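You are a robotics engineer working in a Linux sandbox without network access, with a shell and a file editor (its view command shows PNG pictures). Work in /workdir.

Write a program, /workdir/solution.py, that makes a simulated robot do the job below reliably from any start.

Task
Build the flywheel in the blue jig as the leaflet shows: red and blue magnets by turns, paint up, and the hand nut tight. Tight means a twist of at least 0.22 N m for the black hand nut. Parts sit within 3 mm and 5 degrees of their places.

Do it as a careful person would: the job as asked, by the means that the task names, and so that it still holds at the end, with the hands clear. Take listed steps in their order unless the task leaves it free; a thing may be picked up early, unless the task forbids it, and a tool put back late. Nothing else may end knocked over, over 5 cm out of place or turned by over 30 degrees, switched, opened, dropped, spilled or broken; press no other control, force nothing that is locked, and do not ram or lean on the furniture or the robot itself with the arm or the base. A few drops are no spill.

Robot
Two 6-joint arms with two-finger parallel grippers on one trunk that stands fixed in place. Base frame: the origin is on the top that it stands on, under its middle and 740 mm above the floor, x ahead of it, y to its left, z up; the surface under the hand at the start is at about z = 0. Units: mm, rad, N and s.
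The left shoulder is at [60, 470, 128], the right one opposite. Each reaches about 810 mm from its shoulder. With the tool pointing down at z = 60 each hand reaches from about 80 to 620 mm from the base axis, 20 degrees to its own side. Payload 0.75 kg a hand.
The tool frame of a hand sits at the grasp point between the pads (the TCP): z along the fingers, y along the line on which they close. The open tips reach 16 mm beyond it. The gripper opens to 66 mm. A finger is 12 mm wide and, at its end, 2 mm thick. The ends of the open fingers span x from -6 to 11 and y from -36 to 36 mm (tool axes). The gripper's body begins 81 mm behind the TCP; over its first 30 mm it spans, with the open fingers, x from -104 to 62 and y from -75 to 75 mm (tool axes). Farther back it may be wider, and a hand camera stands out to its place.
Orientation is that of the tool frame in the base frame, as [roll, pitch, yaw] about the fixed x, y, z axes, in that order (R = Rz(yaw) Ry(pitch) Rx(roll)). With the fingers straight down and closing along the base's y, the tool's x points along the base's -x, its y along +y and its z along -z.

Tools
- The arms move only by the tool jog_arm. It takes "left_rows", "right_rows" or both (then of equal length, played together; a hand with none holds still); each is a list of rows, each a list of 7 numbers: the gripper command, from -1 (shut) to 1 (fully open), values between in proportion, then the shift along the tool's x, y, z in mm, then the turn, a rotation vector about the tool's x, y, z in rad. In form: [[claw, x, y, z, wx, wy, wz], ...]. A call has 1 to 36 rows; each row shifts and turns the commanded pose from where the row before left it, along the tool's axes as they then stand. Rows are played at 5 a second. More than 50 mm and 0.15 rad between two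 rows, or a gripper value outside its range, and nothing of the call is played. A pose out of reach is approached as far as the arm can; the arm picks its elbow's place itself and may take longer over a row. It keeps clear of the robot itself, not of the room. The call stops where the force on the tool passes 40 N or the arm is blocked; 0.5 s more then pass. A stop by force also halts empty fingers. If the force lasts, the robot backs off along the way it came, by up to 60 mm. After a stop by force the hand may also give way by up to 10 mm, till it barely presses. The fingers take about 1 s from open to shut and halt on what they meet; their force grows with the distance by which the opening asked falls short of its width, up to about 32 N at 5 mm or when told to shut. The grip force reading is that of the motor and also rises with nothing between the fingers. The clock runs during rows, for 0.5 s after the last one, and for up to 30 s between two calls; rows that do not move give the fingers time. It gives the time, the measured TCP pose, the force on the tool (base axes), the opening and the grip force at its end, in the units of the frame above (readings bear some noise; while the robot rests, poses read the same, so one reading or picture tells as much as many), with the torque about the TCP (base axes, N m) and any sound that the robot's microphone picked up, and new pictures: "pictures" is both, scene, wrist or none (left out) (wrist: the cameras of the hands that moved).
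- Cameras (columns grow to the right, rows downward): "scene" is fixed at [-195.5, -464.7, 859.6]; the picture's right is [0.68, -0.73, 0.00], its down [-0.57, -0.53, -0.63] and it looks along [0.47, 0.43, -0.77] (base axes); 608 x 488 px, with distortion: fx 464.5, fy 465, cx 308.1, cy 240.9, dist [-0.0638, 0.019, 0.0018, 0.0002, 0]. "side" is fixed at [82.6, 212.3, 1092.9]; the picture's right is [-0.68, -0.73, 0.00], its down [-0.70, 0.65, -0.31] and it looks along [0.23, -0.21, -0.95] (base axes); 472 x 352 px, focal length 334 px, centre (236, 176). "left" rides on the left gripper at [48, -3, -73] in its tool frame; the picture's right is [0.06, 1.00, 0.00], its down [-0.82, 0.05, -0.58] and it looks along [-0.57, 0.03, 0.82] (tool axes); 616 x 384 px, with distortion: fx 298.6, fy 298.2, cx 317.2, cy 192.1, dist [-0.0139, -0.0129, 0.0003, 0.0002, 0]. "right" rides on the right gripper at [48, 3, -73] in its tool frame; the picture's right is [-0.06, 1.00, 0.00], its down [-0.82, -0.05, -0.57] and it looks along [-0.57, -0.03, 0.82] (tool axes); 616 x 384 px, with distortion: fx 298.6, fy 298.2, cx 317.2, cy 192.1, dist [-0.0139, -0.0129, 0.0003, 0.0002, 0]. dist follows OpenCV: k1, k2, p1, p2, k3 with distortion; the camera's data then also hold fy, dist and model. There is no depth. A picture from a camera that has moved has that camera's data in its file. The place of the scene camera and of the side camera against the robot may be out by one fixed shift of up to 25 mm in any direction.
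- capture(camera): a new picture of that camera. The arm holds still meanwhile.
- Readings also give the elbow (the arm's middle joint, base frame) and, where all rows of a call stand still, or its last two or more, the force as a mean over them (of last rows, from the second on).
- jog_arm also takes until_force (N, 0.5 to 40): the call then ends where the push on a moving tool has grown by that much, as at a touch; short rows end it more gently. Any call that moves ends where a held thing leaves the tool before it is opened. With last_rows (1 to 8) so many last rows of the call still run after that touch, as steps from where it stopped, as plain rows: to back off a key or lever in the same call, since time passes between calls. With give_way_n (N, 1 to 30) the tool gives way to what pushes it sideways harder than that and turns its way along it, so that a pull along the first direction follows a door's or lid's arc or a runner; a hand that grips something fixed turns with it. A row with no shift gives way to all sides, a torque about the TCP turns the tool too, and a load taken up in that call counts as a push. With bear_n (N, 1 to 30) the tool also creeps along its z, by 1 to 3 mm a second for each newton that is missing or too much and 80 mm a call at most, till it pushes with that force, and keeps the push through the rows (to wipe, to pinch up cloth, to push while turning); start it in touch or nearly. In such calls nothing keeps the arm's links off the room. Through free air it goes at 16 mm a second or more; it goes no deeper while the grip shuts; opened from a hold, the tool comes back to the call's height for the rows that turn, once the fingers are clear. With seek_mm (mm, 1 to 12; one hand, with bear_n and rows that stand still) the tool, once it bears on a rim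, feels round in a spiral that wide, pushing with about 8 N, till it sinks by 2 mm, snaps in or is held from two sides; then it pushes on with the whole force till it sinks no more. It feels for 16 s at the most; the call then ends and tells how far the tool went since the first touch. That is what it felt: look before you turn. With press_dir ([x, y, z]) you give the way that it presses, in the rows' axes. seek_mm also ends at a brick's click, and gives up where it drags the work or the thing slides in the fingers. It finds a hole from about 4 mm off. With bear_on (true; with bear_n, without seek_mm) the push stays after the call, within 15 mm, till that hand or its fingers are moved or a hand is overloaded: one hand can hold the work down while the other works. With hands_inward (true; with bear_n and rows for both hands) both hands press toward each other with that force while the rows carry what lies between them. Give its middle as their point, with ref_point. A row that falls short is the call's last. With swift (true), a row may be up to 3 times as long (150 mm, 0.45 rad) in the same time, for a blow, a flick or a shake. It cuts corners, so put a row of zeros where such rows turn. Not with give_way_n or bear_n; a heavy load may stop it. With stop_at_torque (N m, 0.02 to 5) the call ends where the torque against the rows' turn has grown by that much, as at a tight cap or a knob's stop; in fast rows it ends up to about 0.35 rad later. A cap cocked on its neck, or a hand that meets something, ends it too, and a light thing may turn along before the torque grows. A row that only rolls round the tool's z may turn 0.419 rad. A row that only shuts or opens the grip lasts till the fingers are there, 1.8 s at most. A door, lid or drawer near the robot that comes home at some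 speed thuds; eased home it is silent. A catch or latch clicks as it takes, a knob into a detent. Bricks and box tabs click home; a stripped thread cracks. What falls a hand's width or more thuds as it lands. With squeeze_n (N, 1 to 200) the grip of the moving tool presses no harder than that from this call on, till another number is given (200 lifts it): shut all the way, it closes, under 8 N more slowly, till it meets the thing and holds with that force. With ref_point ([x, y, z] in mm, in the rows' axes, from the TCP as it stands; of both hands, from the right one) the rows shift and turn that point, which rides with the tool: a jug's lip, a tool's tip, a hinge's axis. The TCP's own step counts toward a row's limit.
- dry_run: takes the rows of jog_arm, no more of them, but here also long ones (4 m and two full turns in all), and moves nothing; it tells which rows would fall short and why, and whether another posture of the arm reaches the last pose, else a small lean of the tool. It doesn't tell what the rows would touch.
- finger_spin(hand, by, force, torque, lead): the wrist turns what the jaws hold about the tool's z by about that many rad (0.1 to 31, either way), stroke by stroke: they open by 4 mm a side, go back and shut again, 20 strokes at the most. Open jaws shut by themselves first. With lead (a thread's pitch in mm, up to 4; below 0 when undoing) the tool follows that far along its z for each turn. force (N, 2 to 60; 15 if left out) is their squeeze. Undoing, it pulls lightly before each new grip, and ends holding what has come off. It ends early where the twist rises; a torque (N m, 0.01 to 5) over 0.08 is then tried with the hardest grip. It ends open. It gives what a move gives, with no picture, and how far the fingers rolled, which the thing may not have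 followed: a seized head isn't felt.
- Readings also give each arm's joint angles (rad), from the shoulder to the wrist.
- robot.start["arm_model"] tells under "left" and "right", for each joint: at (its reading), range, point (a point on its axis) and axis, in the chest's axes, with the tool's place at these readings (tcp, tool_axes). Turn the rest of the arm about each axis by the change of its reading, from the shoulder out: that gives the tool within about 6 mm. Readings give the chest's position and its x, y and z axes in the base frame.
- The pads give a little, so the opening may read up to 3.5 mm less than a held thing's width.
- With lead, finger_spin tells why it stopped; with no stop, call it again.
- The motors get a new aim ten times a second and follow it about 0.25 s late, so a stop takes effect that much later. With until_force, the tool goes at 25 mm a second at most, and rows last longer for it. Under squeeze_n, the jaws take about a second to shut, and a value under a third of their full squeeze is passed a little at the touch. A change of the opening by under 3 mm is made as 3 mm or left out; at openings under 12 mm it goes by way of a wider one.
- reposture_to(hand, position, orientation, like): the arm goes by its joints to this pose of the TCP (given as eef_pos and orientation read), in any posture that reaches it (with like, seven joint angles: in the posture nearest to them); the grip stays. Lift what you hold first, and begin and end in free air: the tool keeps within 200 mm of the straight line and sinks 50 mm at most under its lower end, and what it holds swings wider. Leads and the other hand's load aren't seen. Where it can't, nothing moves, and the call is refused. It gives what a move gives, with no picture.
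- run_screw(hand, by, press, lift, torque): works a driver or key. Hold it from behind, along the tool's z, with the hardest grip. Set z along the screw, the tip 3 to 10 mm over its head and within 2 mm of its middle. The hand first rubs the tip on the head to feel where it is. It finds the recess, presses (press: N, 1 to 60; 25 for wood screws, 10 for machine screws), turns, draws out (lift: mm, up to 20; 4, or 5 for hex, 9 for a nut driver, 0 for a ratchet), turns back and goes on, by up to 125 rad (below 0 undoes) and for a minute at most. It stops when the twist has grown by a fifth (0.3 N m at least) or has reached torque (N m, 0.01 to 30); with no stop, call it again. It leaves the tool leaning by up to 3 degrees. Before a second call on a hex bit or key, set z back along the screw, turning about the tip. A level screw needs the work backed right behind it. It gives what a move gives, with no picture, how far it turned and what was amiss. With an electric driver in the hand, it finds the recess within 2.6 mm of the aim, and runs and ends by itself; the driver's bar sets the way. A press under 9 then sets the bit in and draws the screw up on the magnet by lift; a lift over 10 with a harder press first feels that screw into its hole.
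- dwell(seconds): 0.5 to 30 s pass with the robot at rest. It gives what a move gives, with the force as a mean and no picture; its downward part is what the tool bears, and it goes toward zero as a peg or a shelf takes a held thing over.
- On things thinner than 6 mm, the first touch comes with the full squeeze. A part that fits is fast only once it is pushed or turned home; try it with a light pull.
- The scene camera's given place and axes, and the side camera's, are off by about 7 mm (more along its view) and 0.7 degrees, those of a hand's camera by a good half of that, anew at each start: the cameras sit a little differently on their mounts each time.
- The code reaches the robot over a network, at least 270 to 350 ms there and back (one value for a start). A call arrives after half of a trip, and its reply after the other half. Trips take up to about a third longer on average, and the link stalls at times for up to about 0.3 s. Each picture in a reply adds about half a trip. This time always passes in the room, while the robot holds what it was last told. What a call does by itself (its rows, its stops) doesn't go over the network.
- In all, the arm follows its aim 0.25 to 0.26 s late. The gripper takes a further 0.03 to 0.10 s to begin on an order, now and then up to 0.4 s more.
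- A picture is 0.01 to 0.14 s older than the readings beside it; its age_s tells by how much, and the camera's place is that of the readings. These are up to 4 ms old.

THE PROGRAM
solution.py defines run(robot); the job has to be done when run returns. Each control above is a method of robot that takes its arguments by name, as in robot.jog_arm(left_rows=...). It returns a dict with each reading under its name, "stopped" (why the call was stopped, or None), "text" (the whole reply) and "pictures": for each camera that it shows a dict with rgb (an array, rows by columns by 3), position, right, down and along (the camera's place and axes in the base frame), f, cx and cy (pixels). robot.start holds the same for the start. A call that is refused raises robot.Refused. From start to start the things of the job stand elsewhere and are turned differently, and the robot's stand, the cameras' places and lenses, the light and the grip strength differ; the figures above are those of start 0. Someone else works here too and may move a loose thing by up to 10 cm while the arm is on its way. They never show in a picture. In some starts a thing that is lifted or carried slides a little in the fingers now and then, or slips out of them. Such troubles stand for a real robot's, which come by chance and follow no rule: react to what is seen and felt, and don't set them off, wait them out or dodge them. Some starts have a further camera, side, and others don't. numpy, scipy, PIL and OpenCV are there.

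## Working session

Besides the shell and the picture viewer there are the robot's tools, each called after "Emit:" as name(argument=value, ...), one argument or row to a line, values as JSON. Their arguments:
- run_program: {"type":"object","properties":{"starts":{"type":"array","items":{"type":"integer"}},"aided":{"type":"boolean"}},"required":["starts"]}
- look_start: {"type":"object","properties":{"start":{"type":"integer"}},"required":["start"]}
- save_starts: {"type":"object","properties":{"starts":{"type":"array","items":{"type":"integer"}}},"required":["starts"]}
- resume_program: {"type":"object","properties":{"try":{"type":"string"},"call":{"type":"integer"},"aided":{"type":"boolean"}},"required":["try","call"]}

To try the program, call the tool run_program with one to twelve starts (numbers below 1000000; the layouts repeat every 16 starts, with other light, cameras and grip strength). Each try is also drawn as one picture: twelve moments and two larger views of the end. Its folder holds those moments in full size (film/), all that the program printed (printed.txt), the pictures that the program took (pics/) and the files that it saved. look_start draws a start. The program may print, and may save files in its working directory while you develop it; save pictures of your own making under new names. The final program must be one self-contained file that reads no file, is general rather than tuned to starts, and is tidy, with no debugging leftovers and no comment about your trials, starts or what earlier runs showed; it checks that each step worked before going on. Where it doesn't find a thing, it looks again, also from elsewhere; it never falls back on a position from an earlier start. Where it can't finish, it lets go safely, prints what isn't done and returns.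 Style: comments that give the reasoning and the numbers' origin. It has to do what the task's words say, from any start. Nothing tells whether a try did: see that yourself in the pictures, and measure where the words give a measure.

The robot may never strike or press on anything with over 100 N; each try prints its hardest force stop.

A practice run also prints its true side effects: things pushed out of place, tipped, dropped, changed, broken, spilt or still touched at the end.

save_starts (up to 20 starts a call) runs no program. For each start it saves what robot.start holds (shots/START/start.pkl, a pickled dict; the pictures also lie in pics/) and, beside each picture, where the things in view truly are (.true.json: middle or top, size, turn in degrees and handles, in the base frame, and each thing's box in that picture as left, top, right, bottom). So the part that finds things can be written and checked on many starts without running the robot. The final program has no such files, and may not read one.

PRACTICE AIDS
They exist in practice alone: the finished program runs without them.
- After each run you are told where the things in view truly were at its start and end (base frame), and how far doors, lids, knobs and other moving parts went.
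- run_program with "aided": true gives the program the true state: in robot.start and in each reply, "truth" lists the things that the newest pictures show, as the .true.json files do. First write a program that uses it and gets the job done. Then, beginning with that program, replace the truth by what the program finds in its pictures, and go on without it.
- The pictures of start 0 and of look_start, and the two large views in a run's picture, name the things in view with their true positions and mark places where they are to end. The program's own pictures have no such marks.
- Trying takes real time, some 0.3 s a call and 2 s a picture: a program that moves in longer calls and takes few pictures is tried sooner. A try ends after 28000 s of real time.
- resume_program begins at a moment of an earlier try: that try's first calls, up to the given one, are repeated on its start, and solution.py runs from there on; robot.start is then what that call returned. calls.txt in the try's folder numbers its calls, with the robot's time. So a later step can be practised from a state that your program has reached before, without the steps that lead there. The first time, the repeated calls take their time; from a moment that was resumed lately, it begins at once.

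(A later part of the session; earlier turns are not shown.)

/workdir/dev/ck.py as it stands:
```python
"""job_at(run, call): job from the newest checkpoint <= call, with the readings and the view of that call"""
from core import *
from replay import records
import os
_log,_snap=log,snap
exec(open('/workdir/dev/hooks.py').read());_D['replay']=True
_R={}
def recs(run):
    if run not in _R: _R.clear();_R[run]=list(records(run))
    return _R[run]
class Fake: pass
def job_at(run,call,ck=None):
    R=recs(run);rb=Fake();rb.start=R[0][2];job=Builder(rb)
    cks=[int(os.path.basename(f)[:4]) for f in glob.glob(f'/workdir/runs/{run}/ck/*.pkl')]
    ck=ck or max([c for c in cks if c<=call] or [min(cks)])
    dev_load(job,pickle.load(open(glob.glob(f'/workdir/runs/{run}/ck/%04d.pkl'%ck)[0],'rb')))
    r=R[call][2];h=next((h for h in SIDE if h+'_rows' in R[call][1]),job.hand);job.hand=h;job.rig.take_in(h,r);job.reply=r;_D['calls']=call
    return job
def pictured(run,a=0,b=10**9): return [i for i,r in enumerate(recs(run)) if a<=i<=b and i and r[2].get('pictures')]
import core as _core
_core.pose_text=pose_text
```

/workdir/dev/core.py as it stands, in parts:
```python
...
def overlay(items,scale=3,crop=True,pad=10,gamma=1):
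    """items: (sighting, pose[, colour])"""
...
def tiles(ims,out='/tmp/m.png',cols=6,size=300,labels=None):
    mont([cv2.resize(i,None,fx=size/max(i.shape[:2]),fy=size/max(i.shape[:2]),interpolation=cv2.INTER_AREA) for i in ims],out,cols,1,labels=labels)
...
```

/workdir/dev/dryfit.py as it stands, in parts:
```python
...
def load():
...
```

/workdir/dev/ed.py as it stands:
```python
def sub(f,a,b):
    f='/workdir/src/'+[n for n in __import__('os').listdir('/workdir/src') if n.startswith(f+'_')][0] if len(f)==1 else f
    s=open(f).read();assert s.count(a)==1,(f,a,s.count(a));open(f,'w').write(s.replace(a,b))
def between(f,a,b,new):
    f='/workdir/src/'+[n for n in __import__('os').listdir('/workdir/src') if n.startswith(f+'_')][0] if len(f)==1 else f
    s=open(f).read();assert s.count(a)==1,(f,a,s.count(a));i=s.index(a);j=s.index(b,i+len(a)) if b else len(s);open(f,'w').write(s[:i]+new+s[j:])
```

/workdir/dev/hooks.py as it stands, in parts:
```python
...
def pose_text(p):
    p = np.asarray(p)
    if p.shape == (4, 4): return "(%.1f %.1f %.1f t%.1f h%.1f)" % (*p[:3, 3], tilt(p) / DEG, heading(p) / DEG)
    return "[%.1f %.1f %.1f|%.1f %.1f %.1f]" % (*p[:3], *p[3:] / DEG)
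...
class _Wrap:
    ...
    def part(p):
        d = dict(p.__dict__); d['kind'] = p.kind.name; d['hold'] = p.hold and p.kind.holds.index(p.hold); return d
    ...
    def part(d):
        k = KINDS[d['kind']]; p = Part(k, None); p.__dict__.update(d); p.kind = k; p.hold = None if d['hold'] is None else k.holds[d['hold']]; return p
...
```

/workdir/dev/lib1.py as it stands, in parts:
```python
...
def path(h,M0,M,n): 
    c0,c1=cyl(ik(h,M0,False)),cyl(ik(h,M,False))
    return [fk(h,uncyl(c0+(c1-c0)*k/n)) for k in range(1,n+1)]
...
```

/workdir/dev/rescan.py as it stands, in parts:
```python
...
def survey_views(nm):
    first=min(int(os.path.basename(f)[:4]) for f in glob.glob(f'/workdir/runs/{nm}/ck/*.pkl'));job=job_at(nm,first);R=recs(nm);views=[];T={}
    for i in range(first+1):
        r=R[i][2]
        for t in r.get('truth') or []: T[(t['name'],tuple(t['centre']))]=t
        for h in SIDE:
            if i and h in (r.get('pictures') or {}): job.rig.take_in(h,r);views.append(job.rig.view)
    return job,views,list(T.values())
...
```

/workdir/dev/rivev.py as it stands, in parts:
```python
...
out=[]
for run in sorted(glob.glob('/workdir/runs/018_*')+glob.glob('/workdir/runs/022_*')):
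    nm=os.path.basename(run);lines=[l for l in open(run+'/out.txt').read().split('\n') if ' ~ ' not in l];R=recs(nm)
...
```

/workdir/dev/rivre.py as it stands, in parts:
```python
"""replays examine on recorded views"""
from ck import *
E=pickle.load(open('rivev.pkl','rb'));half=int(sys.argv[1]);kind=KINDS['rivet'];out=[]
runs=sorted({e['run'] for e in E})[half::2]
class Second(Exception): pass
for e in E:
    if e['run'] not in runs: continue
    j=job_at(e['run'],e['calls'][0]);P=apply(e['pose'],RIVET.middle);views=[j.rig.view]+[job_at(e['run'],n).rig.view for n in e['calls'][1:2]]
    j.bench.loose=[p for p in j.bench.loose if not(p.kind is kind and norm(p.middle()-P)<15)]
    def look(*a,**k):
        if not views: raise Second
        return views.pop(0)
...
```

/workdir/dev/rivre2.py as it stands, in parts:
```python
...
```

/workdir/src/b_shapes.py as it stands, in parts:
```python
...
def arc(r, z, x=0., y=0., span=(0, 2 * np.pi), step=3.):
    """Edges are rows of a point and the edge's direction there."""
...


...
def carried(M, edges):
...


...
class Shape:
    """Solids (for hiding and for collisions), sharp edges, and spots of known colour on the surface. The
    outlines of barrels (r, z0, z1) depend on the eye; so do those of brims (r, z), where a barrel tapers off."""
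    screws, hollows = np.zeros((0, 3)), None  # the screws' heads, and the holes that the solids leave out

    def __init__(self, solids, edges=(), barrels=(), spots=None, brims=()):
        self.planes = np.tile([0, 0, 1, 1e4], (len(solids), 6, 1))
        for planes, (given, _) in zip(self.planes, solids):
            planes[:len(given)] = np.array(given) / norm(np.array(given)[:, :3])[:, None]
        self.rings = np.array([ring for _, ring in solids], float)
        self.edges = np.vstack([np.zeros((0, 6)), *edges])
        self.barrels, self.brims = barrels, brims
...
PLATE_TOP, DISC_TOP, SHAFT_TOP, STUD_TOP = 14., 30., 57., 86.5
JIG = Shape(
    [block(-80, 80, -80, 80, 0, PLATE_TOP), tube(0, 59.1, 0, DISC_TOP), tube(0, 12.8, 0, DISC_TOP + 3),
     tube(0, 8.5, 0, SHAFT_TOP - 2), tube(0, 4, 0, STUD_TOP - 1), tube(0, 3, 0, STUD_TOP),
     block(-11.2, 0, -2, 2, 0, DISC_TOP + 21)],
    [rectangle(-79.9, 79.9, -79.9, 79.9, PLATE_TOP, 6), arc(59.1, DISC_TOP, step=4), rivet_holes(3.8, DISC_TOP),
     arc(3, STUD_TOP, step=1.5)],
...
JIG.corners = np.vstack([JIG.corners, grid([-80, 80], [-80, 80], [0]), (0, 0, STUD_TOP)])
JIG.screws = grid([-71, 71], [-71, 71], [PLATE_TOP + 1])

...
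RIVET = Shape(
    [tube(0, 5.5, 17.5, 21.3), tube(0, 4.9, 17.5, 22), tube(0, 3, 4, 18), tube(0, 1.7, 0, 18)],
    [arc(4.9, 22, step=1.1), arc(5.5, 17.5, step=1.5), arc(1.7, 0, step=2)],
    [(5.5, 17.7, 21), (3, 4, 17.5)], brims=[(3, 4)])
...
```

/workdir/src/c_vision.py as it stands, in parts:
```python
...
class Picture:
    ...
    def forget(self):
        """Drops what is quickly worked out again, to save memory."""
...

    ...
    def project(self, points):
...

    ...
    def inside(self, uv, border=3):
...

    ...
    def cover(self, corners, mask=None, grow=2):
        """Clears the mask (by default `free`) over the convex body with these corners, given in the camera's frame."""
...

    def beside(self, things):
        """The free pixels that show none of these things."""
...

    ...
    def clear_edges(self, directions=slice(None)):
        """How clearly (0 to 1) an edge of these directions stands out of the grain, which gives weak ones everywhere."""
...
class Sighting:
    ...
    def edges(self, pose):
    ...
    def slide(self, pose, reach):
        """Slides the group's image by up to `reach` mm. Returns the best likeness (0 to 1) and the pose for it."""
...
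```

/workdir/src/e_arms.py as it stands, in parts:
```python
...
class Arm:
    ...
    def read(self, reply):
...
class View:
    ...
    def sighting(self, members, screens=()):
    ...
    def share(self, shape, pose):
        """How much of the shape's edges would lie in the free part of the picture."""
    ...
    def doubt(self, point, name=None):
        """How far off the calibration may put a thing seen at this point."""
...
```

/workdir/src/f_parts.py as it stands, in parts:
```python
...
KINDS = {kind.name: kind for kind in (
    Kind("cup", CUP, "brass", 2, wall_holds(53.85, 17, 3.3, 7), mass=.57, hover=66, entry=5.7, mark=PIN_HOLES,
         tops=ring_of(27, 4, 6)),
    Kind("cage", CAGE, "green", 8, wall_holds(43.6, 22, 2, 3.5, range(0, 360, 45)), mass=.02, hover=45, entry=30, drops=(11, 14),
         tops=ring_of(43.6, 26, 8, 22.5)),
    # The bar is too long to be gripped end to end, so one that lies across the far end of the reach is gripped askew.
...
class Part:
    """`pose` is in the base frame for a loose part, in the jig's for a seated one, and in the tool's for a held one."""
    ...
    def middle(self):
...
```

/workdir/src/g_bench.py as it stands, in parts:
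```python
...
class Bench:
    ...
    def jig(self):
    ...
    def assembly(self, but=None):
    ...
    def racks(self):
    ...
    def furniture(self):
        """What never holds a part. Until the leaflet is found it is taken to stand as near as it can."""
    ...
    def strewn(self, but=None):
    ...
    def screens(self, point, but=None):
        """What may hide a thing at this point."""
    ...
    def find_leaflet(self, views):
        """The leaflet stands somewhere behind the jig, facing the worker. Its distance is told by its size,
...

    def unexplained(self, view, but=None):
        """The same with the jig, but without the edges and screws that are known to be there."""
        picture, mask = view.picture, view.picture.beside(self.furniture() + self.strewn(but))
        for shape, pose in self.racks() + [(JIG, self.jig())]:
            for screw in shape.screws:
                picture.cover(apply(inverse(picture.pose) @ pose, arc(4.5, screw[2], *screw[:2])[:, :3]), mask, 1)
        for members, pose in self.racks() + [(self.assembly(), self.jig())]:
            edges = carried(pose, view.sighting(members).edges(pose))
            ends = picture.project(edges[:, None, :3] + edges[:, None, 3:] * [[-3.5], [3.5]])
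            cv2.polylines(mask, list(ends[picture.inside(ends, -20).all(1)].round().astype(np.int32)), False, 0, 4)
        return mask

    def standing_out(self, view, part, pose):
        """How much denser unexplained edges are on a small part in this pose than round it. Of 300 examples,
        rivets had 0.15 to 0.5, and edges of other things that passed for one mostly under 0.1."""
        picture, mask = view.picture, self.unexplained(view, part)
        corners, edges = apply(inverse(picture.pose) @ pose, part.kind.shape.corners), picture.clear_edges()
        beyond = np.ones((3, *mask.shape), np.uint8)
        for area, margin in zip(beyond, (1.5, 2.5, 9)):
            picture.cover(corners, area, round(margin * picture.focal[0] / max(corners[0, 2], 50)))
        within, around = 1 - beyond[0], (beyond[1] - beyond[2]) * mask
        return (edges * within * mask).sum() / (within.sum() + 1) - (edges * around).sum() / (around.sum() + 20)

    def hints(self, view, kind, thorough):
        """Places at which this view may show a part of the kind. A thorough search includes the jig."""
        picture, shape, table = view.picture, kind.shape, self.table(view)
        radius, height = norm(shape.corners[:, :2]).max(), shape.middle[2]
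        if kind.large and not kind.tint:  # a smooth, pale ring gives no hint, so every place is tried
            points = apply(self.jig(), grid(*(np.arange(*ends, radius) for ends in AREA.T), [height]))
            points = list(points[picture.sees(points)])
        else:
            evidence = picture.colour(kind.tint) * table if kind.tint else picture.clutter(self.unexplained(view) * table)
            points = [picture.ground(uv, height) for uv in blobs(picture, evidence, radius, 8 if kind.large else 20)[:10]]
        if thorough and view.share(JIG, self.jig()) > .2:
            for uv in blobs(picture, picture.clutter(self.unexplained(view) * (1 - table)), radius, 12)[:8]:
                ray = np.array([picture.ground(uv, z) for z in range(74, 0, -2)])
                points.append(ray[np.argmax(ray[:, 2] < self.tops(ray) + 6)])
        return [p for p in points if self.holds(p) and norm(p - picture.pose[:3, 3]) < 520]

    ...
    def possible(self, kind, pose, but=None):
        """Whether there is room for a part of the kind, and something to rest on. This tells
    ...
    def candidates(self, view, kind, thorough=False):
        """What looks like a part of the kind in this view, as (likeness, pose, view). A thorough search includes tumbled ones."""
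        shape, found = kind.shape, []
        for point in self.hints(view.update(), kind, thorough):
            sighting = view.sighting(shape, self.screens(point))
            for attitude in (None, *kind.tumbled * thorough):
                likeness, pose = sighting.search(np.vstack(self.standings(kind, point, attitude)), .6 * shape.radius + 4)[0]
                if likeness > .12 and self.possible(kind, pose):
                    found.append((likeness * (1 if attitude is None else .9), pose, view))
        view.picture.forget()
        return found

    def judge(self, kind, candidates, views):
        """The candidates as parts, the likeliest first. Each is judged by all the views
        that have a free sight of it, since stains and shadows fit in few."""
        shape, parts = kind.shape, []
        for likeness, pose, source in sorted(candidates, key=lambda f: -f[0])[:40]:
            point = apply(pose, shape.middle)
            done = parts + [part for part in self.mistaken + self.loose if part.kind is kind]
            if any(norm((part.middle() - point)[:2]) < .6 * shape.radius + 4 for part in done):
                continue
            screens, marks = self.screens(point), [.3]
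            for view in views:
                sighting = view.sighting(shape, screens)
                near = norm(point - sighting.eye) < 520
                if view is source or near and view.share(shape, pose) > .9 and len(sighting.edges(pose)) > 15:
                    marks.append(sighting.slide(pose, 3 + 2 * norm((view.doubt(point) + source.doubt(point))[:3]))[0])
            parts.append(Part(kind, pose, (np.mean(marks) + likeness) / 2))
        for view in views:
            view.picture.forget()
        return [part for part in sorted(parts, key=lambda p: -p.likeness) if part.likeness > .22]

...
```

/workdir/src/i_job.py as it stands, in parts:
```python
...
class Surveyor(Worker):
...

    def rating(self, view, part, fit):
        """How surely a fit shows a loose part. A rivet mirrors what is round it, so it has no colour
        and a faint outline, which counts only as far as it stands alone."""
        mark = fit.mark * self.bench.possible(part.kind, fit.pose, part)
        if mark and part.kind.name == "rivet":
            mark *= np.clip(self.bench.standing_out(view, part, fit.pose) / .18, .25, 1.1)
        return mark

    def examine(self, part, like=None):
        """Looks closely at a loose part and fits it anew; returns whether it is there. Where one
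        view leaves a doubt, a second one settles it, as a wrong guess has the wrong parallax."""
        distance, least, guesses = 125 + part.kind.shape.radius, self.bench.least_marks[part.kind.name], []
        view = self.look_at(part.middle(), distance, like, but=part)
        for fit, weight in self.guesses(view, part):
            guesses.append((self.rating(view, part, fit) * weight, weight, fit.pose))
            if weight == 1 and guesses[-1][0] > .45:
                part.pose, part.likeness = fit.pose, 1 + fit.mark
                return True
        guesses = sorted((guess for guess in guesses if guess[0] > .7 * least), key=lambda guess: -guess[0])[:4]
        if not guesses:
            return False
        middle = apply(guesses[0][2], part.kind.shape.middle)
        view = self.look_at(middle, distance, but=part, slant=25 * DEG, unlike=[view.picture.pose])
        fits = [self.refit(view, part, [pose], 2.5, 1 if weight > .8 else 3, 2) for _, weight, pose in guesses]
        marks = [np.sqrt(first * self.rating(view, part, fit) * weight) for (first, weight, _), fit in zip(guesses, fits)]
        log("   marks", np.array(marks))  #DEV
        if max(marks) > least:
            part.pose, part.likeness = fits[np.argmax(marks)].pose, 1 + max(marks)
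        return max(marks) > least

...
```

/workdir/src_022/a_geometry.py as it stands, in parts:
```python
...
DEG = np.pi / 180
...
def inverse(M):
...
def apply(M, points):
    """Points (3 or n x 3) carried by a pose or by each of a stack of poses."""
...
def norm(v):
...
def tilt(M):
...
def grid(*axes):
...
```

```bash
cd /workdir/dev; export OMP_NUM_THREADS=1; python3 - <<'E'
from ck import *
E=sum((pickle.load(open(f'/workdir/dev/rivre{h}.pkl','rb')) for h in (0,1)),[]);kind=KINDS['rivet'];ims=[];lab=[]
for e in E:
    if e['d']<18 or e['ok']=='2nd' or not e['ok']: continue
    j=job_at(e['run'],e['calls'][0]);P=apply(e['pose'],RIVET.middle);views=[j.rig.view]+[job_at(e['run'],n).rig.view for n in e['calls'][1:2]];V=list(views)
    j.bench.loose=[p for p in j.bench.loose if not(p.kind is kind and norm(p.middle()-P)<15)]
    j.look_at=lambda *a,**k:views.pop(0);part=Part(kind,e['pose']);j.examine(part);j.bench.possible(kind,part.pose)
    print(e['run'],e['calls'],pose_text(inverse(j.bench.jig())@part.pose),np.array(j.bench.dev),[round(float(j.bench.standing_out(v,part,part.pose)),2) for v in V])
    for v,n in zip(V,e['calls']): ims.append(overlay([(v.sighting(RIVET),part.pose)],4,pad=25));lab.append('%s:%d'%(e['run'][9:],n))
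tiles(ims,cols=8,size=220,labels=lab)
E
```

```text
018_start110 [187, 188] (-4.7 -2.6 58.7 t0.2 h0.3) [ 0.16 -3.55] [0.24, 0.09]
018_start110 [210, 211] (-5.2 -9.6 80.4 t158.7 h-10.7) [ 0.16 -3.89] [0.09, 0.15]
018_start110 [221, 222] (-3.7 -9.5 57.6 t0.6 h0.2) [ 0.   -0.44] [-0.05, 0.13]
018_start96 [161, 162] (-27.8 -36.0 55.3 t178.9 h-72.2) [ 0.   -0.74] [0.43, 0.31]
018_start96 [189, 190] (-88.7 -139.5 6.8 t80.2 h-0.6) [ 0.   -0.58] [0.03, 0.18]
018_start96 [194, 195] (-89.0 -150.2 6.4 t63.0 h0.0) [0.   1.81] [0.15, 0.11]
018_start96 [200, 201] (-18.2 -225.3 15.5 t82.4 h94.5) [ 0.03 -1.63] [0.01, 0.19]
022_start114 [196, 197] (-96.1 -149.3 0.4 t61.3 h-6.9) [ 0.03 -1.  ] [0.31, 0.17]
022_start126 [156, 157] (70.7 -219.3 7.3 t80.1 h94.5) [ 0.07 -6.99] [0.11, 0.02]
022_start126 [162, 163] (70.6 -221.3 10.2 t89.5 h89.4) [ 0.   -6.98] [0.09, 0.09]
022_start115 [182, 183] (-4.8 3.6 82.1 t179.5 h58.7) [ 0.14 -3.34] [0.02, 0.26]
022_start125 [128, 129] (232.5 -177.4 3.6 t86.2 h-100.6) [ 0.   -0.75] [0.16, 0.28]
022_start125 [245, 246] (-5.8 4.5 94.0 t174.3 h130.3) [ 0.01 -1.24] [-0.11, 0.18]
022_start125 [249, 250] (-4.7 -2.2 57.3 t0.1 h-0.3) [ 0.16 -3.61] [0.18, 0.18]
022_start125 [302, 303] (233.4 -178.3 1.4 t79.7 h-95.1) [ 0.   -0.86] [0.16, 0.23]
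```

View /tmp/m.png

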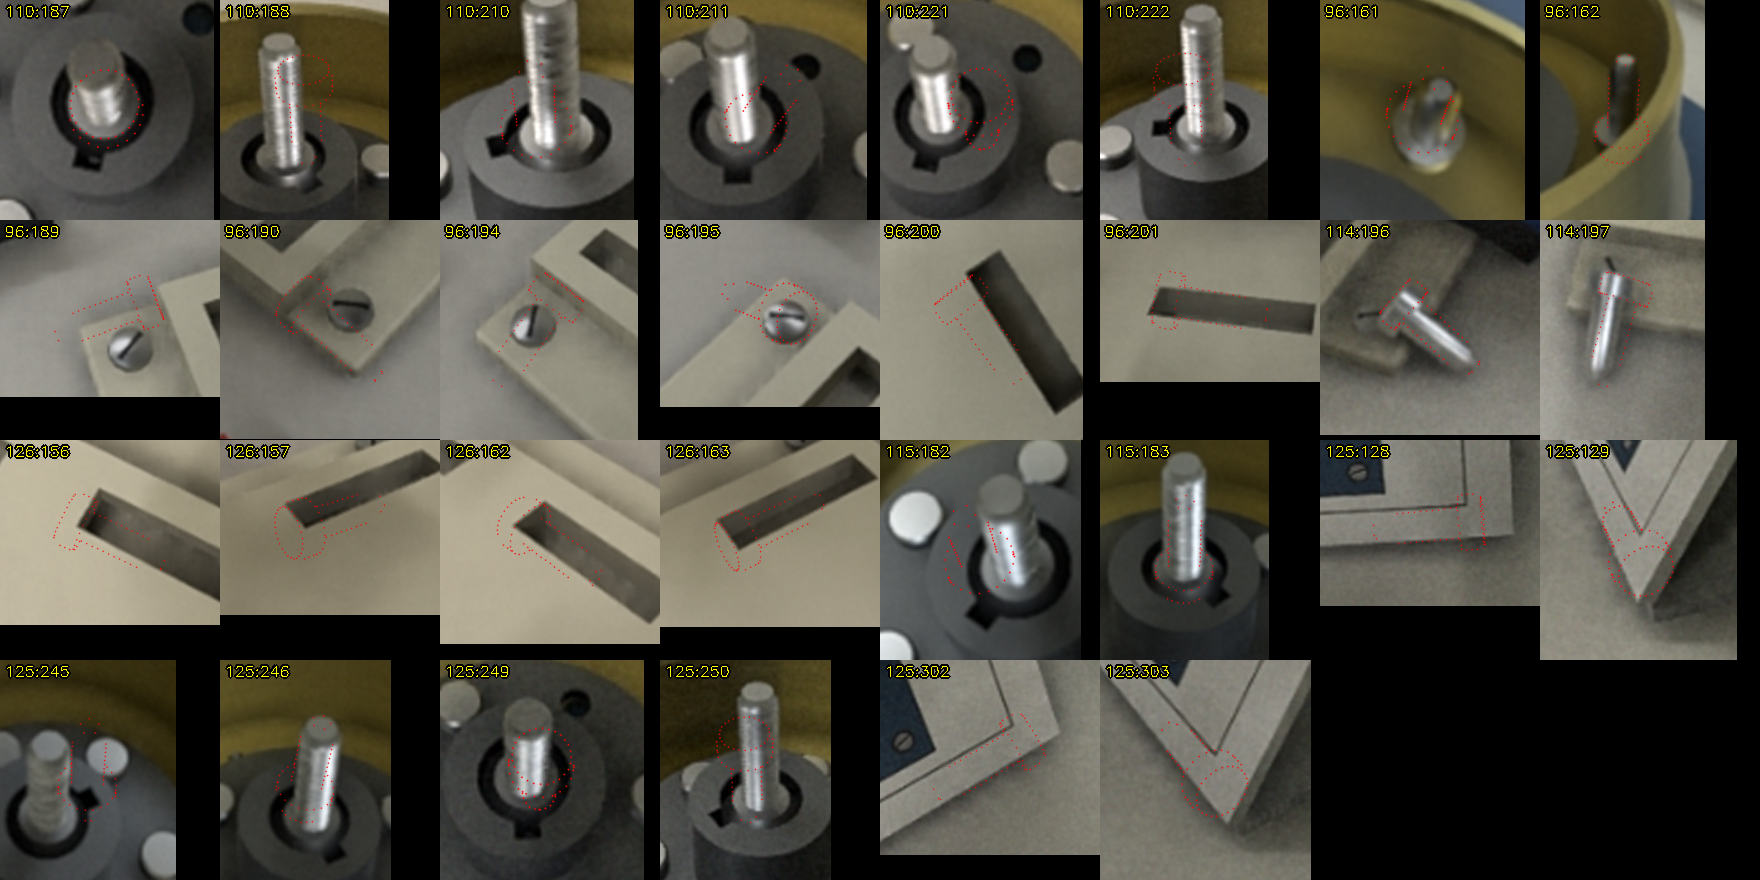

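```bash
cd /workdir/dev; export OMP_NUM_THREADS=1; python3 - <<'E'
from ed import *
sub('b','''JIG.screws = grid([-71, 71], [-71, 71], [PLATE_TOP + 1])''','''JIG.screws = np.vstack([grid([-71, 71], [-71, 71], [PLATE_TOP + 1]), grid([0], [0], np.arange(SHAFT_TOP - 2, STUD_TOP + 2, 4))])''')
sub('b','''# the screws' heads, and the holes that the solids leave out''','''# points of bright screws, and the holes that the solids leave out''')
sub('i','''np.clip(self.bench.standing_out(view, part, fit.pose) / .18, .25, 1.1)''','''np.interp(self.bench.standing_out(view, part, fit.pose), (.05, .19), (.1, 1.1))''')
E
(python3 rivre.py 0 & python3 rivre.py 1; wait); python3 rivre2.py; cat rescan.py plan2.py hops.py fuzz.py
```

```text
real Counter({'True': 188, 'False': 4, '2nd': 2}) false Counter({'False': 245, 'True': 6, '2nd': 3})
   100 [73, 74] False old 0.12 new 0.00 err 1 t 0 0
   96 [133, 135] True old 0.22 new 0.25 err 4 t 1 180
   96 [153, 154] False old 0.34 new 0.00 err 17 t 0 77
   96 [171, 172] True old 0.52 new 0.20 err 1 t 179 180
   96 [174, 175] True old 0.65 new 0.32 err 18 t 79 180
   114 [57, 58] False old 0.07 new 0.00 err 1 t 0 0
   114 [198, 199] False old 0.10 new 0.00 err 5 t 0 61
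   114 [381, 382] True old 0.10 new 0.21 err 2 t 84 61
   125 [118, 119] True old 0.18 new 0.17 err 1 t 1 0
   125 [294, 295] True old 0.20 new 0.20 err 1 t 0 0

   96 [161, 162] True old 0.58 new 0.58 err 1 t 179 180
   96 [189, 190] True old 0.27 new 0.15 err 121 t 80 180
   96 [200, 201] True old 0.21 new 0.19 err 178 t 82 80
   114 [196, 197] True old 0.09 new 0.26 err 3 t 61 61
   125 [128, 129] True old 0.17 new 0.19 err 92 t 86 0
   125 [302, 303] True old 0.15 new 0.15 err 92 t 80 0
"""rescan.py RUNGLOB [kinds]: the survey's scan anew, against the truth"""
from ck import *
N={'flywheel cup':'cup','flywheel hub':'hub','steel rivet':'rivet','magnet cage':'cage','red magnet':'red magnet','blue magnet':'blue magnet','magnet liner':'liner','clamp bar':'bar','hand nut':'nut','black hand nut':'nut'}
def survey_views(nm):
    first=min(int(os.path.basename(f)[:4]) for f in glob.glob(f'/workdir/runs/{nm}/ck/*.pkl'));job=job_at(nm,first);R=recs(nm);views=[];T={}
    for i in range(first+1):
        r=R[i][2]
        for t in r.get('truth') or []: T[(t['name'],tuple(t['centre']))]=t
        for h in SIDE:
            if i and h in (r.get('pictures') or {}): job.rig.take_in(h,r);views.append(job.rig.view)
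    return job,views,list(T.values())
if __name__=='__main__':
  for run in sorted(glob.glob('/workdir/runs/'+sys.argv[1])):
    nm=os.path.basename(run);job,views,T=survey_views(nm);b=job.bench;kinds=sys.argv[2:] or list(KINDS)
    order=list(KINDS);b.loose=[p for p in b.loose if p.kind.name not in kinds];out=[]
    for name in kinds:
        kind=KINDS[name];n=sum(len(s.seats) for s in STEPS if s.name==name);tt=[t for t in T if N.get(t['name'])==name]
        got=b.judge(kind,[f for v in views for f in b.candidates(v,kind)],views);b.loose+=got[:n]
        out.append(name+':')
        for p in got[:n+5]: out.append('%.2f'%p.likeness+('' if any(norm(p.middle()[:2]-t['centre'][:2])<20 for t in tt) else '!(%d,%d)'%tuple(p.middle()[:2])))
        out+=['MISSED %s t%s'%(t['centre'],t['tilt']) for t in tt if not any(norm(p.middle()[:2]-t['centre'][:2])<20 for p in got)]
    print(nm[9:],len(views),*out,flush=True)
"""plans on the benches stored by plantest.py"""
from off import *
exec(open('hooks.py').read().split('def log')[0])
def bench_job(s):
  rb=Fake();rb.start=load(s)['start'];job=Builder(rb);b=job.bench
  cal,fx,b.leaflet,loose,T=pickle.load(open(f'/workdir/dev/bench{s}.pkl','rb'));job.rig.calibration.__dict__.update(cal)
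  b.fixtures={n:{'jig':JIG,'magnet rack':MAGNET_RACK,'rivet rack':RIVET_RACK}[n] for n in fx};b.loose=[Part(KINDS[k],p,l) for k,p,l in loose]
  return job,T
if __name__=='__main__':
 for s in map(int,sys.argv[1:]):
  job,T=bench_job(s);b=job.bench;rig=job.rig;print(s,pose_text(b.jig()))
  for step in STEPS:
    kind=KINDS[step.name]
    for part in [p for p in b.loose if p.kind is kind]:
        t=time.time();seats=b.free_seats(step)
        plan=job.choose(part,seats,sorted(SIDE,key=lambda hand:norm(SHOULDER[hand]-part.middle())));k=0
        if not plan: print('  NO PLAN',kind.name,'%.2f'%part.likeness,pose_text(part.pose));b.loose.remove(part)
        else:
          t1=time.time();spot=plan.spot;msg=''
          job.hand=plan.hand;park=shift(*SHOULDER[job.hand][:2])@shift(240,0,200)@downward(0,0)
          v=job.planner.view_pose(plan.hand,part.middle()[None],125+kind.shape.radius,part.pose@plan.grip,part)
          try: job.planner.route(plan.hand,park,v,swept_points(66));job.planner.route(plan.hand,v,shift(z=30)@part.pose@plan.grip,swept_points(66))
          except Exception as e: msg='VIEW '+str(e)
          b.loose.remove(part);goal=(b.jig()@shift(z=kind.hover)@seats[plan.goal%len(seats)] if spot is None else spot)@plan.grip
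          try: path=job.planner.route(plan.hand,shift(z=28)@part.pose@plan.grip,goal,swept_points(plan.hold.width,Part(kind,inverse(plan.grip))));top=apply(rig.calibration.tool(plan.hand,path[5:-5])@inverse(plan.grip),(0,0,0))[:,2].min()
          except Trouble: top=-1
          if plan.cost>4.5 or spot is not None or top<0 or top>110 or msg: print(' ',kind.name,'%.2f'%part.likeness,pose_text(part.pose),plan.hand,'cost %.1f lean %.0f'%(plan.cost,180-tilt(part.pose@plan.grip)/DEG),plan.opening,'' if spot is None else 'STAGE','level %.0f'%top,msg)
          k=plan.goal%len(seats) if spot is None else 0
        p=Part(kind,seats[k],seat=seats[k]);b.seated.append(p)
"""hops.py KIND N SEED: plans for tumbled parts at random places, with ideal execution"""
from plan2 import *
import random
name,N=sys.argv[1],int(sys.argv[2]);rnd=random.Random(int(sys.argv[3]));kind=KINDS[name];k=[s.name for s in STEPS].index(name);step=STEPS[k]
def trial(job,part,last):
    b=job.bench;trace=[];b.loose.append(part);seats=b.free_seats(step)
    if last: seats=seats[-kind.symmetry:]
    for hop in range(5):
        plan=job.choose(part,seats,nearer_hands(part.middle()))
        if not plan: return trace+['NONE']
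        b.loose.remove(part);held=Part(kind,inverse(plan.grip),hold=plan.hold,tries=part.tries+1);job.hand=plan.hand;job.held=held
        p2=job.choose(held,seats,[plan.hand])
        if p2 and p2.spot is None: return trace+['%s seat %.1f lean %.0f'%(plan.hand[0],plan.cost,180-tilt(job.aim(b.jig()@seats[p2.goal%len(seats)]))/DEG)]
        if p2: spot=p2.spot
        else:
            job.put_down=lambda pose:pose
            spot=job.lay_down()
        trace.append('%s %.1f t%.0f'%(plan.hand[0],plan.cost,tilt(spot)/DEG));spot=spot if tilt(spot)<100*DEG else shift(*spot[:2,3])@rot(2,np.arctan2(spot[1,2],spot[0,2])+np.pi*(spot[2,0]>0))@kind.looks(99,kind.tumbled[int(spot[2,0]>0)])[0];part=Part(kind,spot,tries=held.tries);b.loose.append(part)
    return trace+['LOOP']
for n in range(N):
    s=rnd.randrange(16);job,_=bench_job(s);b=job.bench
    for st in STEPS[:k]: b.loose=[p for p in b.loose if p.kind.name!=st.name];b.seated+=[Part(KINDS[st.name],x,seat=x) for x in st.seats]
    while True:
        at=apply(b.jig(),(rnd.uniform(-250,250),rnd.uniform(-420,100),0));att=rnd.choice(kind.tumbled[:-1]*3+kind.tumbled[-1:])
        pose=shift(*at)@rot(2,rnd.uniform(0,6.3))@kind.looks(99,att)[0]
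        if clearance(shift(*at)[None],np.zeros((1,4)),b.obstacles(),-99)[0]>kind.shape.radius-3 and 140<norm((at-SHOULDER['right'])[:2])<600: break
    t=time.time();r=trial(job,Part(kind,pose),n%2)
    print(s,pose_text(pose),'d%.0f room %.0f'%(norm((at-SHOULDER['right'])[:2]),clearance(shift(*at)[None],np.zeros((1,4)),[o for o in b.obstacles() if o[1] is not pose],-99,99)[0]),'|'.join(r),'%.0fs'%(time.time()-t),flush=True)
"""fuzz.py SEED SECONDS: runs the job against a dummy robot with random outcomes, to find crashes"""
from plan2 import *
import traceback,random,collections
from replay import records
seed,T=int(sys.argv[1]),float(sys.argv[2]);rnd=random.Random(seed)
def dev_checkpoint(*a): pass
def dev_trouble(t): TR[str(t)]+=1
def log_parts(*a): pass
TR=collections.Counter()
import core;core.__dict__.update(dev_checkpoint=dev_checkpoint,dev_trouble=dev_trouble,log_parts=log_parts,pose_text=pose_text)
PICS=[]
for i,(n,k,r) in enumerate(records('014_start8')):
    if i and r.get('pictures') and i%6==0: PICS.append(next(iter(r['pictures'].values())))
class Out(BaseException): pass
class Dummy:
    class Refused(Exception): pass
    def __init__(s,start): s.start=start;s.r={k:v for k,v in start.items() if k!='pictures'};s.n=0;s.cmd={h:read_pose(start,h) for h in SIDE}
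    def jog_arm(s,pictures=None,stop_at_torque=None,**kw):
        s.n+=1
        if s.n>s.limit or time.time()>END: raise Out
        (k,rows),=kw.items();h=k[:-5];assert 1<=len(rows)<=36
        for row in rows:
            assert np.isfinite(row).all() and norm(np.array(row[1:4]))<=50 and (norm(np.array(row[4:]))<=.15 or norm(np.array(row[4:6]))==0 and abs(row[6])<.419),row
            s.cmd[h]=s.cmd[h]@nudged(np.eye(4),np.array(row[1:]))
        arm=job.rig.arms[h];q=solve_joints(h,s.cmd[h]);sag,play=arm.yielding(q);M=forward(h,q+sag-getattr(arm,'way',0)*play)
        r=dict(s.r);r[h+'_eef_pos']=M[:3,3];r[h+'_orientation']=Rotation.from_matrix(M[:3,:3]).as_euler('xyz');w=(rows[-1][0]+1)*33
        if w==0:
            f=sys._getframe();hold=job.held and job.held.hold
            while f and not hold: hold=f.f_locals.get('hold') if f.f_code.co_name=='closes_on' else None;f=f.f_back
            w=hold.width-1 if hold and rnd.random()>BAD/2 else 0
        r[h+'_grip_width']=w;r[h+'_moment']=[0,0,rnd.choice([0,.3,.6])];r['stopped']=None;r['text']=''
        if stop_at_torque and rnd.random()<.2: r['stopped']='torque'
        elif rnd.random()<BAD/10: r['stopped']='force';s.cmd[h]=M
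        s.r=dict(r);r['pictures']={h:rnd.choice(PICS)} if pictures else {}
        return r
_refine,_slide=Sighting.refine,Sighting.slide
def refine(s,pose,sigma,prior=None,tolerances=FINE):
    fit=_refine(s,pose,sigma,prior,tolerances[:1]);fit.pose=pose
    if rnd.random()>BAD: fit.support,fit.seen=.9,.9
    return fit
def slide(s,pose,reach):
    l,p=_slide(s,pose,reach) if rnd.random()<.02 else (.1,pose)
    return (.7 if LUCK[0] else l),pose
_search=Sighting.search
def search(s,poses,reach,keep=1):
    LUCK[0]=rnd.random()>BAD;return _search(s,list(poses)[:3],reach,keep)
Sighting.refine,Sighting.slide,Sighting.search=refine,slide,search;LUCK=[True]
hit=set()
def tracer(frame,event,arg):
    if not frame.f_code.co_filename.endswith(('i_job.py','g_bench.py','h_planner.py')): return None
    def line(frame,event,arg): hit.add((frame.f_code.co_filename,frame.f_lineno));return line
    return line
sys.settrace(tracer)
END=time.time()+T;ALL=list(STEPS);seen=set()
while time.time()<END:
    s=rnd.randrange(16);job,_=bench_job(s);job.robot=job.rig.robot=rb=Dummy(load(s)['start']);BAD=rnd.choice([0,.1,.3,.6]);rb.limit=70
    k=rnd.choice(list(range(9))+[8,8]);b=job.bench
    for step in ALL[:k]:
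        b.loose=[p for p in b.loose if p.kind.name!=step.name];b.seated+=[Part(KINDS[step.name],x,seat=x,checked=True,firm=True) for x in step.seats]
    try:
        try: job.build();print('built',s,k,BAD,rb.n)
        except Defeat as e: print('defeat',s,k,BAD,e,job.missing())
        except Out: pass
        rb.limit+=30;job.finish()
    except Out: pass
    except Exception:
        t=traceback.format_exc()
        if t[-300:] not in seen: seen.add(t[-300:]);print(t[-1500:])
sys.settrace(None);print(TR)
pickle.dump(hit,open(f'/tmp/hit{seed}.pkl','wb'))
```

```bash
cd /workdir/dev; export OMP_NUM_THREADS=1; cat > rivrank.py <<'E'
from rescan import *
out=[];kind=KINDS['rivet']
for run in sorted(glob.glob('/workdir/runs/022_*'))[int(sys.argv[1])::2]:
    nm=os.path.basename(run);job,views,T=survey_views(nm);b=job.bench;b.find_leaflet(views);b.loose=[p for p in b.loose if p.kind is not kind];tt=[t for t in T if t['name']=='steel rivet']
    t0=time.time();C=[f for v in views for f in b.candidates(v,kind,True)];got=b.judge(kind,C,views);t0=time.time()-t0
    for p in got:
        src=next(c for c in C if c[1] is p.pose);so=[]
        for v in views:
            if norm(p.middle()-v.picture.pose[:3,3])<520 and v.share(RIVET,p.pose)>.9 and len(v.sighting(RIVET,b.screens(p.middle())).edges(p.pose))>15:
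                pose=v.sighting(RIVET).slide(p.pose,4)[1];so.append(b.standing_out(v,p,pose))
        out.append((nm[9:],p.likeness,src[0],b.standing_out(src[2],p,p.pose),np.mean(so) if so else 0,len(so),tilt(p.pose)/DEG,min([norm(p.middle()[:2]-t['centre'][:2]) for t in tt])))
    for v in views: v.picture.forget()
    print(nm,'%.0fs'%t0,len(tt),' '.join('%.2f/%.2f/%.2f%s%s'%(o[1],o[3],o[4],'' if o[7]<20 else '!','t%.0f'%o[6] if o[6]>5 else '') for o in out if o[0]==nm[9:])[:330],['MISSED %s t%s'%(t['centre'],t['tilt']) for t in tt if not any(norm(p.middle()[:2]-t['centre'][:2])<20 for p in got)],flush=True)
pickle.dump(out,open('/tmp/rank%s.pkl'%sys.argv[1],'wb'))
E
time (python3 rivrank.py 0 > /tmp/r0 & python3 rivrank.py 1 > /tmp/r1; wait); cat /tmp/r0 /tmp/r1
```

```text
022_start112 33s 6 0.74/0.39/0.51 0.71/0.38/0.40 0.63/-0.21/-0.13!t180 0.62/0.48/0.47 0.58/0.45/0.46 0.54/0.10/-0.08!t80 0.52/0.51/0.38 0.52/0.15/0.06! 0.52/0.61/0.51!t62 0.52/-0.19/-0.08!t62 0.52/-0.00/-0.03!t62 0.51/0.05/-0.01!t180 0.50/-0.28/-0.10!t62 0.50/-0.32/-0.10!t180 0.47/0.27/0.09t80 0.45/0.03/-0.04!t62 0.44/0.14/-0.04!t62 0.44/-0.14/-0. ['MISSED [217.0, -385.0, 11.0] t0']
022_start114 28s 6 0.60/0.28/0.31 0.58/0.38/0.34 0.57/0.37/0.35 0.56/-0.14/-0.04!t180 0.55/-0.02/-0.09t62 0.53/0.26/0.17t62 0.52/0.35/0.19!t80 0.51/0.11/0.04!t180 0.50/0.32/0.30 0.50/-0.19/-0.05!t180 0.49/0.07/0.10!t80 0.49/-0.10/0.15!t80 0.45/0.38/0.22t62 0.45/-0.04/-0.01!t80 0.45/-0.24/-0.04!t62 0.45/0.02/-0.02!t62 0.44/-0.15/-0.08!t80 0.41/-0.1 ['MISSED [520.0, -563.0, 11.0] t0']
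022_start116 33s 6 0.66/0.25/0.20 0.66/0.47/0.49 0.65/0.56/0.47 0.65/0.36/0.44 0.62/-0.21/-0.16!t62 0.59/0.46/0.48 0.56/-0.14/-0.18!t62 0.55/-0.27/0.04!t180 0.55/-0.19/-0.03!t80 0.54/0.44/0.26!t62 0.54/-0.13/-0.07!t180 0.48/0.42/0.02!t62 ['MISSED [542.0, -342.0, 11.0] t0']
022_start118 36s 6 0.75/0.38/0.55 0.69/0.42/0.39 0.69/0.37/0.35 0.67/0.41/0.44 0.63/0.52/0.44 0.62/0.43/0.30 0.57/0.22/-0.04!t180 0.54/-0.19/-0.08!t62 0.53/0.24/-0.01t62 0.53/-0.14/-0.05!t180 0.52/-0.15/0.13! 0.39/0.21/-0.00!t180 []
022_start121 36s 6 0.67/0.24/0.14 0.66/0.41/0.47 0.61/0.41/0.45 0.61/0.32/0.41 0.57/0.38/0.17! 0.54/0.40/0.37 0.53/0.39/0.41 0.53/0.23/0.08! 0.53/0.38/0.31!t62 0.50/-0.19/-0.10!t180 0.50/-0.40/-0.04!t180 0.49/0.40/0.20!t80 0.48/0.10/-0.06t62 0.44/0.03/-0.04! 0.42/-0.19/-0.08!t62 []
022_start126 37s 6 0.69/0.15/0.10 0.65/0.48/0.51 0.63/0.49/0.47 0.61/0.43/0.43 0.58/0.39/0.34 0.57/0.05/0.13t62 0.56/-0.34/-0.06!t180 0.56/0.32/0.36t62 0.55/-0.15/-0.12!t80 0.55/-0.19/-0.05!t180 0.54/0.37/0.25! 0.54/0.34/0.27!t62 0.53/0.02/-0.08!t62 0.52/-0.13/-0.09!t80 0.49/0.34/0.12!t62 []
022_start113 34s 6 0.64/0.63/0.52 0.62/0.62/0.49 0.58/0.49/0.42 0.58/-0.05/-0.09! 0.56/0.40/0.20! 0.55/0.40/0.43 0.54/0.29/0.25 0.54/0.12/0.00!t62 0.54/0.52/0.22!t62 0.53/-0.09/0.04!t80 0.52/-0.01/-0.00!t80 0.46/-0.19/-0.02! 0.45/0.60/0.09!t80 0.44/-0.10/-0.01!t62 ['MISSED [352.0, -245.0, 11.0] t0']
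022_start115 32s 6 0.64/0.46/0.51 0.63/0.42/0.26 0.61/0.40/0.31 0.61/0.63/0.47 0.56/-0.21/-0.10!t180 0.53/0.19/0.23!t80 0.52/-0.03/-0.03!t80 0.52/-0.05/0.01!t62 0.50/0.28/0.00 0.49/0.57/0.26!t80 0.48/-0.20/-0.09!t180 0.48/-0.13/-0.07!t80 0.47/0.27/0.12t62 0.42/-0.05/-0.02! ['MISSED [571.0, -220.0, 11.0] t0']
022_start117 28s 6 0.62/0.42/0.39 0.61/0.46/0.44 0.61/0.54/0.41 0.55/0.46/0.46 0.53/0.38/0.19! 0.52/0.33/0.37 0.52/0.09/0.08!t62 0.51/0.54/0.35t180 0.51/-0.17/-0.05!t180 0.48/0.51/0.23t62 0.48/-0.04/0.13!t80 0.46/0.42/0.16t62 0.44/0.43/0.14t80 0.43/-0.09/-0.06!t62 []
022_start119 35s 6 0.67/0.57/0.47 0.65/0.43/0.47 0.62/0.46/0.53 0.61/0.57/0.47 0.58/-0.11/-0.08!t180 0.56/0.35/0.37 0.53/0.56/0.38t62 0.50/-0.19/-0.03!t80 ['MISSED [296.0, -212.0, 11.0] t0']
022_start125 30s 6 0.62/0.56/0.47 0.62/0.45/0.49 0.59/-0.30/0.12!t180 0.59/0.35/0.46 0.56/0.28/0.39 0.56/0.51/0.42 0.53/0.53/0.45 0.53/-0.22/-0.09!t180 0.53/0.01/-0.11!t80 0.51/-0.03/-0.09!t62 0.50/0.03/0.16!t80 0.49/0.53/0.29!t62 0.47/0.57/0.07!t62 0.46/0.57/0.18t80 0.46/0.53/0.20t80 0.43/-0.16/-0.05!t180 []
022_start127 35s 6 0.62/0.42/0.43 0.61/0.46/0.47 0.60/0.53/0.54 0.59/0.32/-0.01!t180 0.59/0.14/0.17!t80 0.57/0.37/0.21!t80 0.57/0.13/0.26!t62 0.56/0.46/0.14!t80 0.55/-0.24/-0.09!t180 0.55/0.39/0.42 0.54/-0.24/-0.08! 0.54/0.60/0.36t62 0.54/0.44/0.44 0.54/0.14/0.13!t62 0.54/0.14/0.03!t62 0.53/-0.18/-0.18! 0.52/0.22/0.15!t180 0.52/0.32/0.16!t80 0.51/ ['MISSED [417.0, -341.0, 11.0] t0']
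real	3m41.091s
user	7m6.072s
sys	0m1.268s
```

```bash
cd /workdir/dev; export OMP_NUM_THREADS=1; python3 - <<'E'
from ed import *
between('g','''    def unexplained(self, view, but=None):''','''    def hints(''','''    def unexplained(self, view, but=None):
        """The same with the jig, but without the edges and screws that are known to be there."""
        picture = view.picture
        if ("unexplained", but) not in picture.maps:
            mask = picture.maps["unexplained", but] = picture.beside(self.furniture() + self.strewn(but))
            for shape, pose in self.racks() + [(JIG, self.jig())]:
                for screw in shape.screws:
                    picture.cover(apply(inverse(picture.pose) @ pose, arc(4.5, screw[2], *screw[:2])[:, :3]), mask, 1)
            for members, pose in self.racks() + [(self.assembly(), self.jig())]:
                edges = carried(pose, view.sighting(members).edges(pose))
                ends = picture.project(edges[:, None, :3] + edges[:, None, 3:] * [[-3.5], [3.5]])
                cv2.polylines(mask, list(ends[picture.inside(ends, -20).all(1)].round().astype(np.int32)), False, 0, 4)
        return picture.maps["unexplained", but]

    def credit(self, view, kind, pose, but=None):
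        """How much a part's likeness counts. A rivet mirrors what is round it, so it has no colour and a faint outline, which
        counts only where unexplained edges are denser on it than round it: by 0.15 to 0.5, against under 0.1 for look-alikes."""
        if kind.name != "rivet":
            return 1.
        picture, mask = view.picture, self.unexplained(view, but)
        corners, edges = apply(inverse(picture.pose) @ pose, kind.shape.corners), picture.clear_edges()
        beyond = np.ones((3, *mask.shape), np.uint8)
        for area, margin in zip(beyond, (1.5, 2.5, 9)):
            picture.cover(corners, area, round(margin * picture.focal[0] / max(corners[0, 2], 50)))
        within, around = beyond[0] == 0, (beyond[1] > beyond[2]) & (mask > 0)
        excess = (edges[within] * mask[within]).sum() / (within.sum() + 1) - edges[around].sum() / (around.sum() + 20)
        return np.interp(excess, (.05, .19), (.1, 1.1))

''')
between('i','''    def rating(self''','''    def examine(''','''    def rating(self, view, part, fit):
        """How surely a fit shows a loose part."""
        return fit.mark * self.bench.possible(part.kind, fit.pose, part) * self.bench.credit(view, part.kind, fit.pose, part)

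''')
sub('g','''                    found.append((likeness * (1 if attitude is None else .9), pose, view))''','''                    found.append((likeness * (1 if attitude is None else .9) * self.credit(view, kind, pose) ** .5, pose, view))''')
sub('g','''                    marks.append(sighting.slide(pose, 3 + 2 * norm((view.doubt(point) + source.doubt(point))[:3]))[0])
''','''                    mark, slid = sighting.slide(pose, 3 + 2 * norm((view.doubt(point) + source.doubt(point))[:3]))
                    marks.append(mark * self.credit(view, kind, slid) ** .5)
''')
E
python3 - <<'E'
s=open('rivrank.py').read()
i=s.index("    for p in got:");j=s.index("    for v in views: v.picture.forget()")
s=s[:i]+"    for p in got: out.append((nm[9:],p.likeness,0,0,0,0,tilt(p.pose)/DEG,min([norm(p.middle()[:2]-t['centre'][:2]) for t in tt]),*(p.middle()-b.jig()[:3,3])[:2]))\n"+s[j:]
s=s.replace("'%.2f/%.2f/%.2f%s%s'%(o[1],o[3],o[4],'' if o[7]<20 else '!',","'%.2f%s%s'%(o[1],'' if o[7]<20 else '!(%d,%d)'%o[8:],").replace("[:330]","[:230]").replace("kind,True)","kind,int(sys.argv[2]))")
open('rivrank.py','w').write(s)
E
time (python3 rivrank.py 0 1 > /tmp/r0 & python3 rivrank.py 1 1 > /tmp/r1; wait); cat /tmp/r0 /tmp/r1;  (python3 rivrank.py 0 0 > /tmp/r0 & python3 rivrank.py 1 0 > /tmp/r1; wait); cat /tmp/r0 /tmp/r1
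```

```text
022_start112 33s 6 0.78 0.74 0.65 0.61 0.55 0.54!(189,-261)t62 0.46t80 0.45 0.41!(66,-68) 0.38!(-2,-17) 0.38!(-108,-112)t180 0.32!(-8,-7)t62 []
022_start114 33s 6 0.63 0.60 0.60 0.52 0.52!(-10,-6)t80 0.49t62 0.47t62 0.45!(-148,-187)t62 0.43 0.40!(1,9)t80 0.39t62 0.37!(-11,-223)t62 0.34!(-108,-287)t180 0.34!(-43,-311) []
022_start116 43s 6 0.69 0.68 0.68 0.66 0.61 0.56!(272,-398)t62 0.55 0.54!(-10,-4) 0.52!(239,-361)t62 0.47!(159,-282)t62 []
022_start118 42s 6 0.78 0.72 0.71 0.70 0.66 0.64 0.50!(148,-303)t62 0.49t62 0.47!(-7,-7)t180 0.45!(154,-25)t80 0.38!(263,203)t180 []
022_start121 41s 6 0.69 0.64 0.64 0.63 0.57 0.56 0.54!(-8,-5) 0.53!(-137,-227)t62 0.48!(-6,7) 0.48!(202,-279)t80 0.48!(-101,-277)t62 0.46t180 []
022_start126 42s 6 0.68 0.66 0.64 0.61 0.58t62 0.57 0.55!(166,19)t62 0.55t62 0.52!(-9,4) 0.50!(87,-115)t62 0.41t62 []
022_start113 35s 6 0.67 0.65 0.60 0.57 0.55 0.55!(181,-307)t62 0.53 0.51!(-9,-5) 0.48!(134,-25)t62 0.44!(133,-344)t80 []
022_start115 39s 6 0.67 0.64 0.63 0.63 0.53!(-94,-209)t80 0.52 0.51!(-93,-178)t80 0.50 0.50!(-11,-4) 0.50!(-148,-309)t80 0.47t62 0.46t80 0.41t62 []
022_start117 38s 6 0.65 0.64 0.64 0.57 0.54 0.53t180 0.48!(-7,-7) 0.48t62 0.48t62 0.45t80 []
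022_start119 38s 6 0.70 0.68 0.64 0.64 0.58 0.55t62 0.53 0.52!(222,-385)t80 0.51t62 0.49t62 0.48!(-255,-207)t62 0.47t62 []
022_start125 37s 6 0.65 0.65 0.61 0.58 0.58 0.56 0.55t62 0.51!(165,-431)t62 0.51t62 0.47!(148,-314)t62 0.46t80 0.44t80 []
022_start127 40s 6 0.65 0.64 0.63 0.57 0.57t62 0.56 0.56!(77,-231)t80 0.56 0.53!(77,-174)t80 0.52!(-56,-232)t80 0.52!(87,-132) 0.52!(-50,-154)t180 0.51!(-79,-239)t180 0.50!(-49,-213)t180 0.49t62 0.48!(76,-207)t80 0.46!(97,-196)t80 0.43!(64,64) 0.43! []
022_start112 3s 6 0.78 0.74 0.65 0.61 0.55 0.45 0.32!(-107,-111) 0.32!(299,-512) 0.29!(-46,-291) 0.26!(127,235) 0.26!(29,461) 0.25!(113,207) 0.25!(7,191) 0.24!(-58,-163) 0.24!(272,225) 0.23!(-185,315) 0.22!(121,219) []
022_start114 3s 6 0.63 0.60 0.60 0.52 0.43 0.35 0.34 0.34!(-43,-311) 0.33!(-100,-188) 0.33!(-109,-291) 0.28!(-95,-126) 0.27!(-323,368) 0.26!(232,211) 0.26 0.25!(-13,-232) 0.24!(296,-507) []
022_start116 3s 6 0.69 0.68 0.68 0.66 0.61 0.55 0.33!(297,-518) 0.28!(44,-529) 0.28!(115,209) []
022_start118 3s 6 0.78 0.72 0.71 0.70 0.66 0.64 0.29!(114,195) 0.29!(261,212) 0.27!(76,-459) 0.27!(12,213) 0.26!(176,-291) 0.24!(120,233) []
022_start121 3s 6 0.69 0.64 0.64 0.63 0.57 0.56 0.32!(-151,202) 0.29!(-243,-212) 0.26!(286,-514) 0.25!(113,-453) []
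022_start126 3s 6 0.68 0.66 0.64 0.61 0.57 0.48 0.41 0.39!(68,-277) []
022_start113 3s 6 0.67 0.65 0.60 0.57 0.55 0.53 0.41!(-102,-236) []
022_start115 3s 6 0.67 0.64 0.63 0.63 0.52 0.50 0.36!(-88,-164) 0.35!(-91,-218) 0.35!(297,-510) 0.32!(23,457) 0.32!(-92,-201) 0.31!(-100,-165) 0.25!(-177,273) 0.25!(-104,-220) []
022_start117 3s 6 0.65 0.64 0.64 0.57 0.54 0.42 0.33 0.32 0.29!(300,-518) 0.23!(-175,271) 0.23!(-158,207) []
022_start119 3s 6 0.70 0.68 0.64 0.64 0.58 0.53 0.50 []
022_start125 3s 6 0.65 0.65 0.61 0.58 0.58 0.56 0.30!(-113,-219) 0.26!(6,218) 0.23!(-117,-231) 0.23!(-327,362) 0.22!(-58,-161) []
022_start127 3s 6 0.65 0.64 0.63 0.57 0.56 0.56 0.52!(87,-132) 0.49!(72,-219) 0.47!(-84,-149) 0.47!(-81,-161) 0.45!(-50,-224) 0.42!(-55,-166) 0.40!(-54,-213) 0.38!(72,-165) 0.36!(75,-205) 0.34!(-75,-240) []
real	4m6.484s
user	7m57.938s
sys	0m1.289s
```

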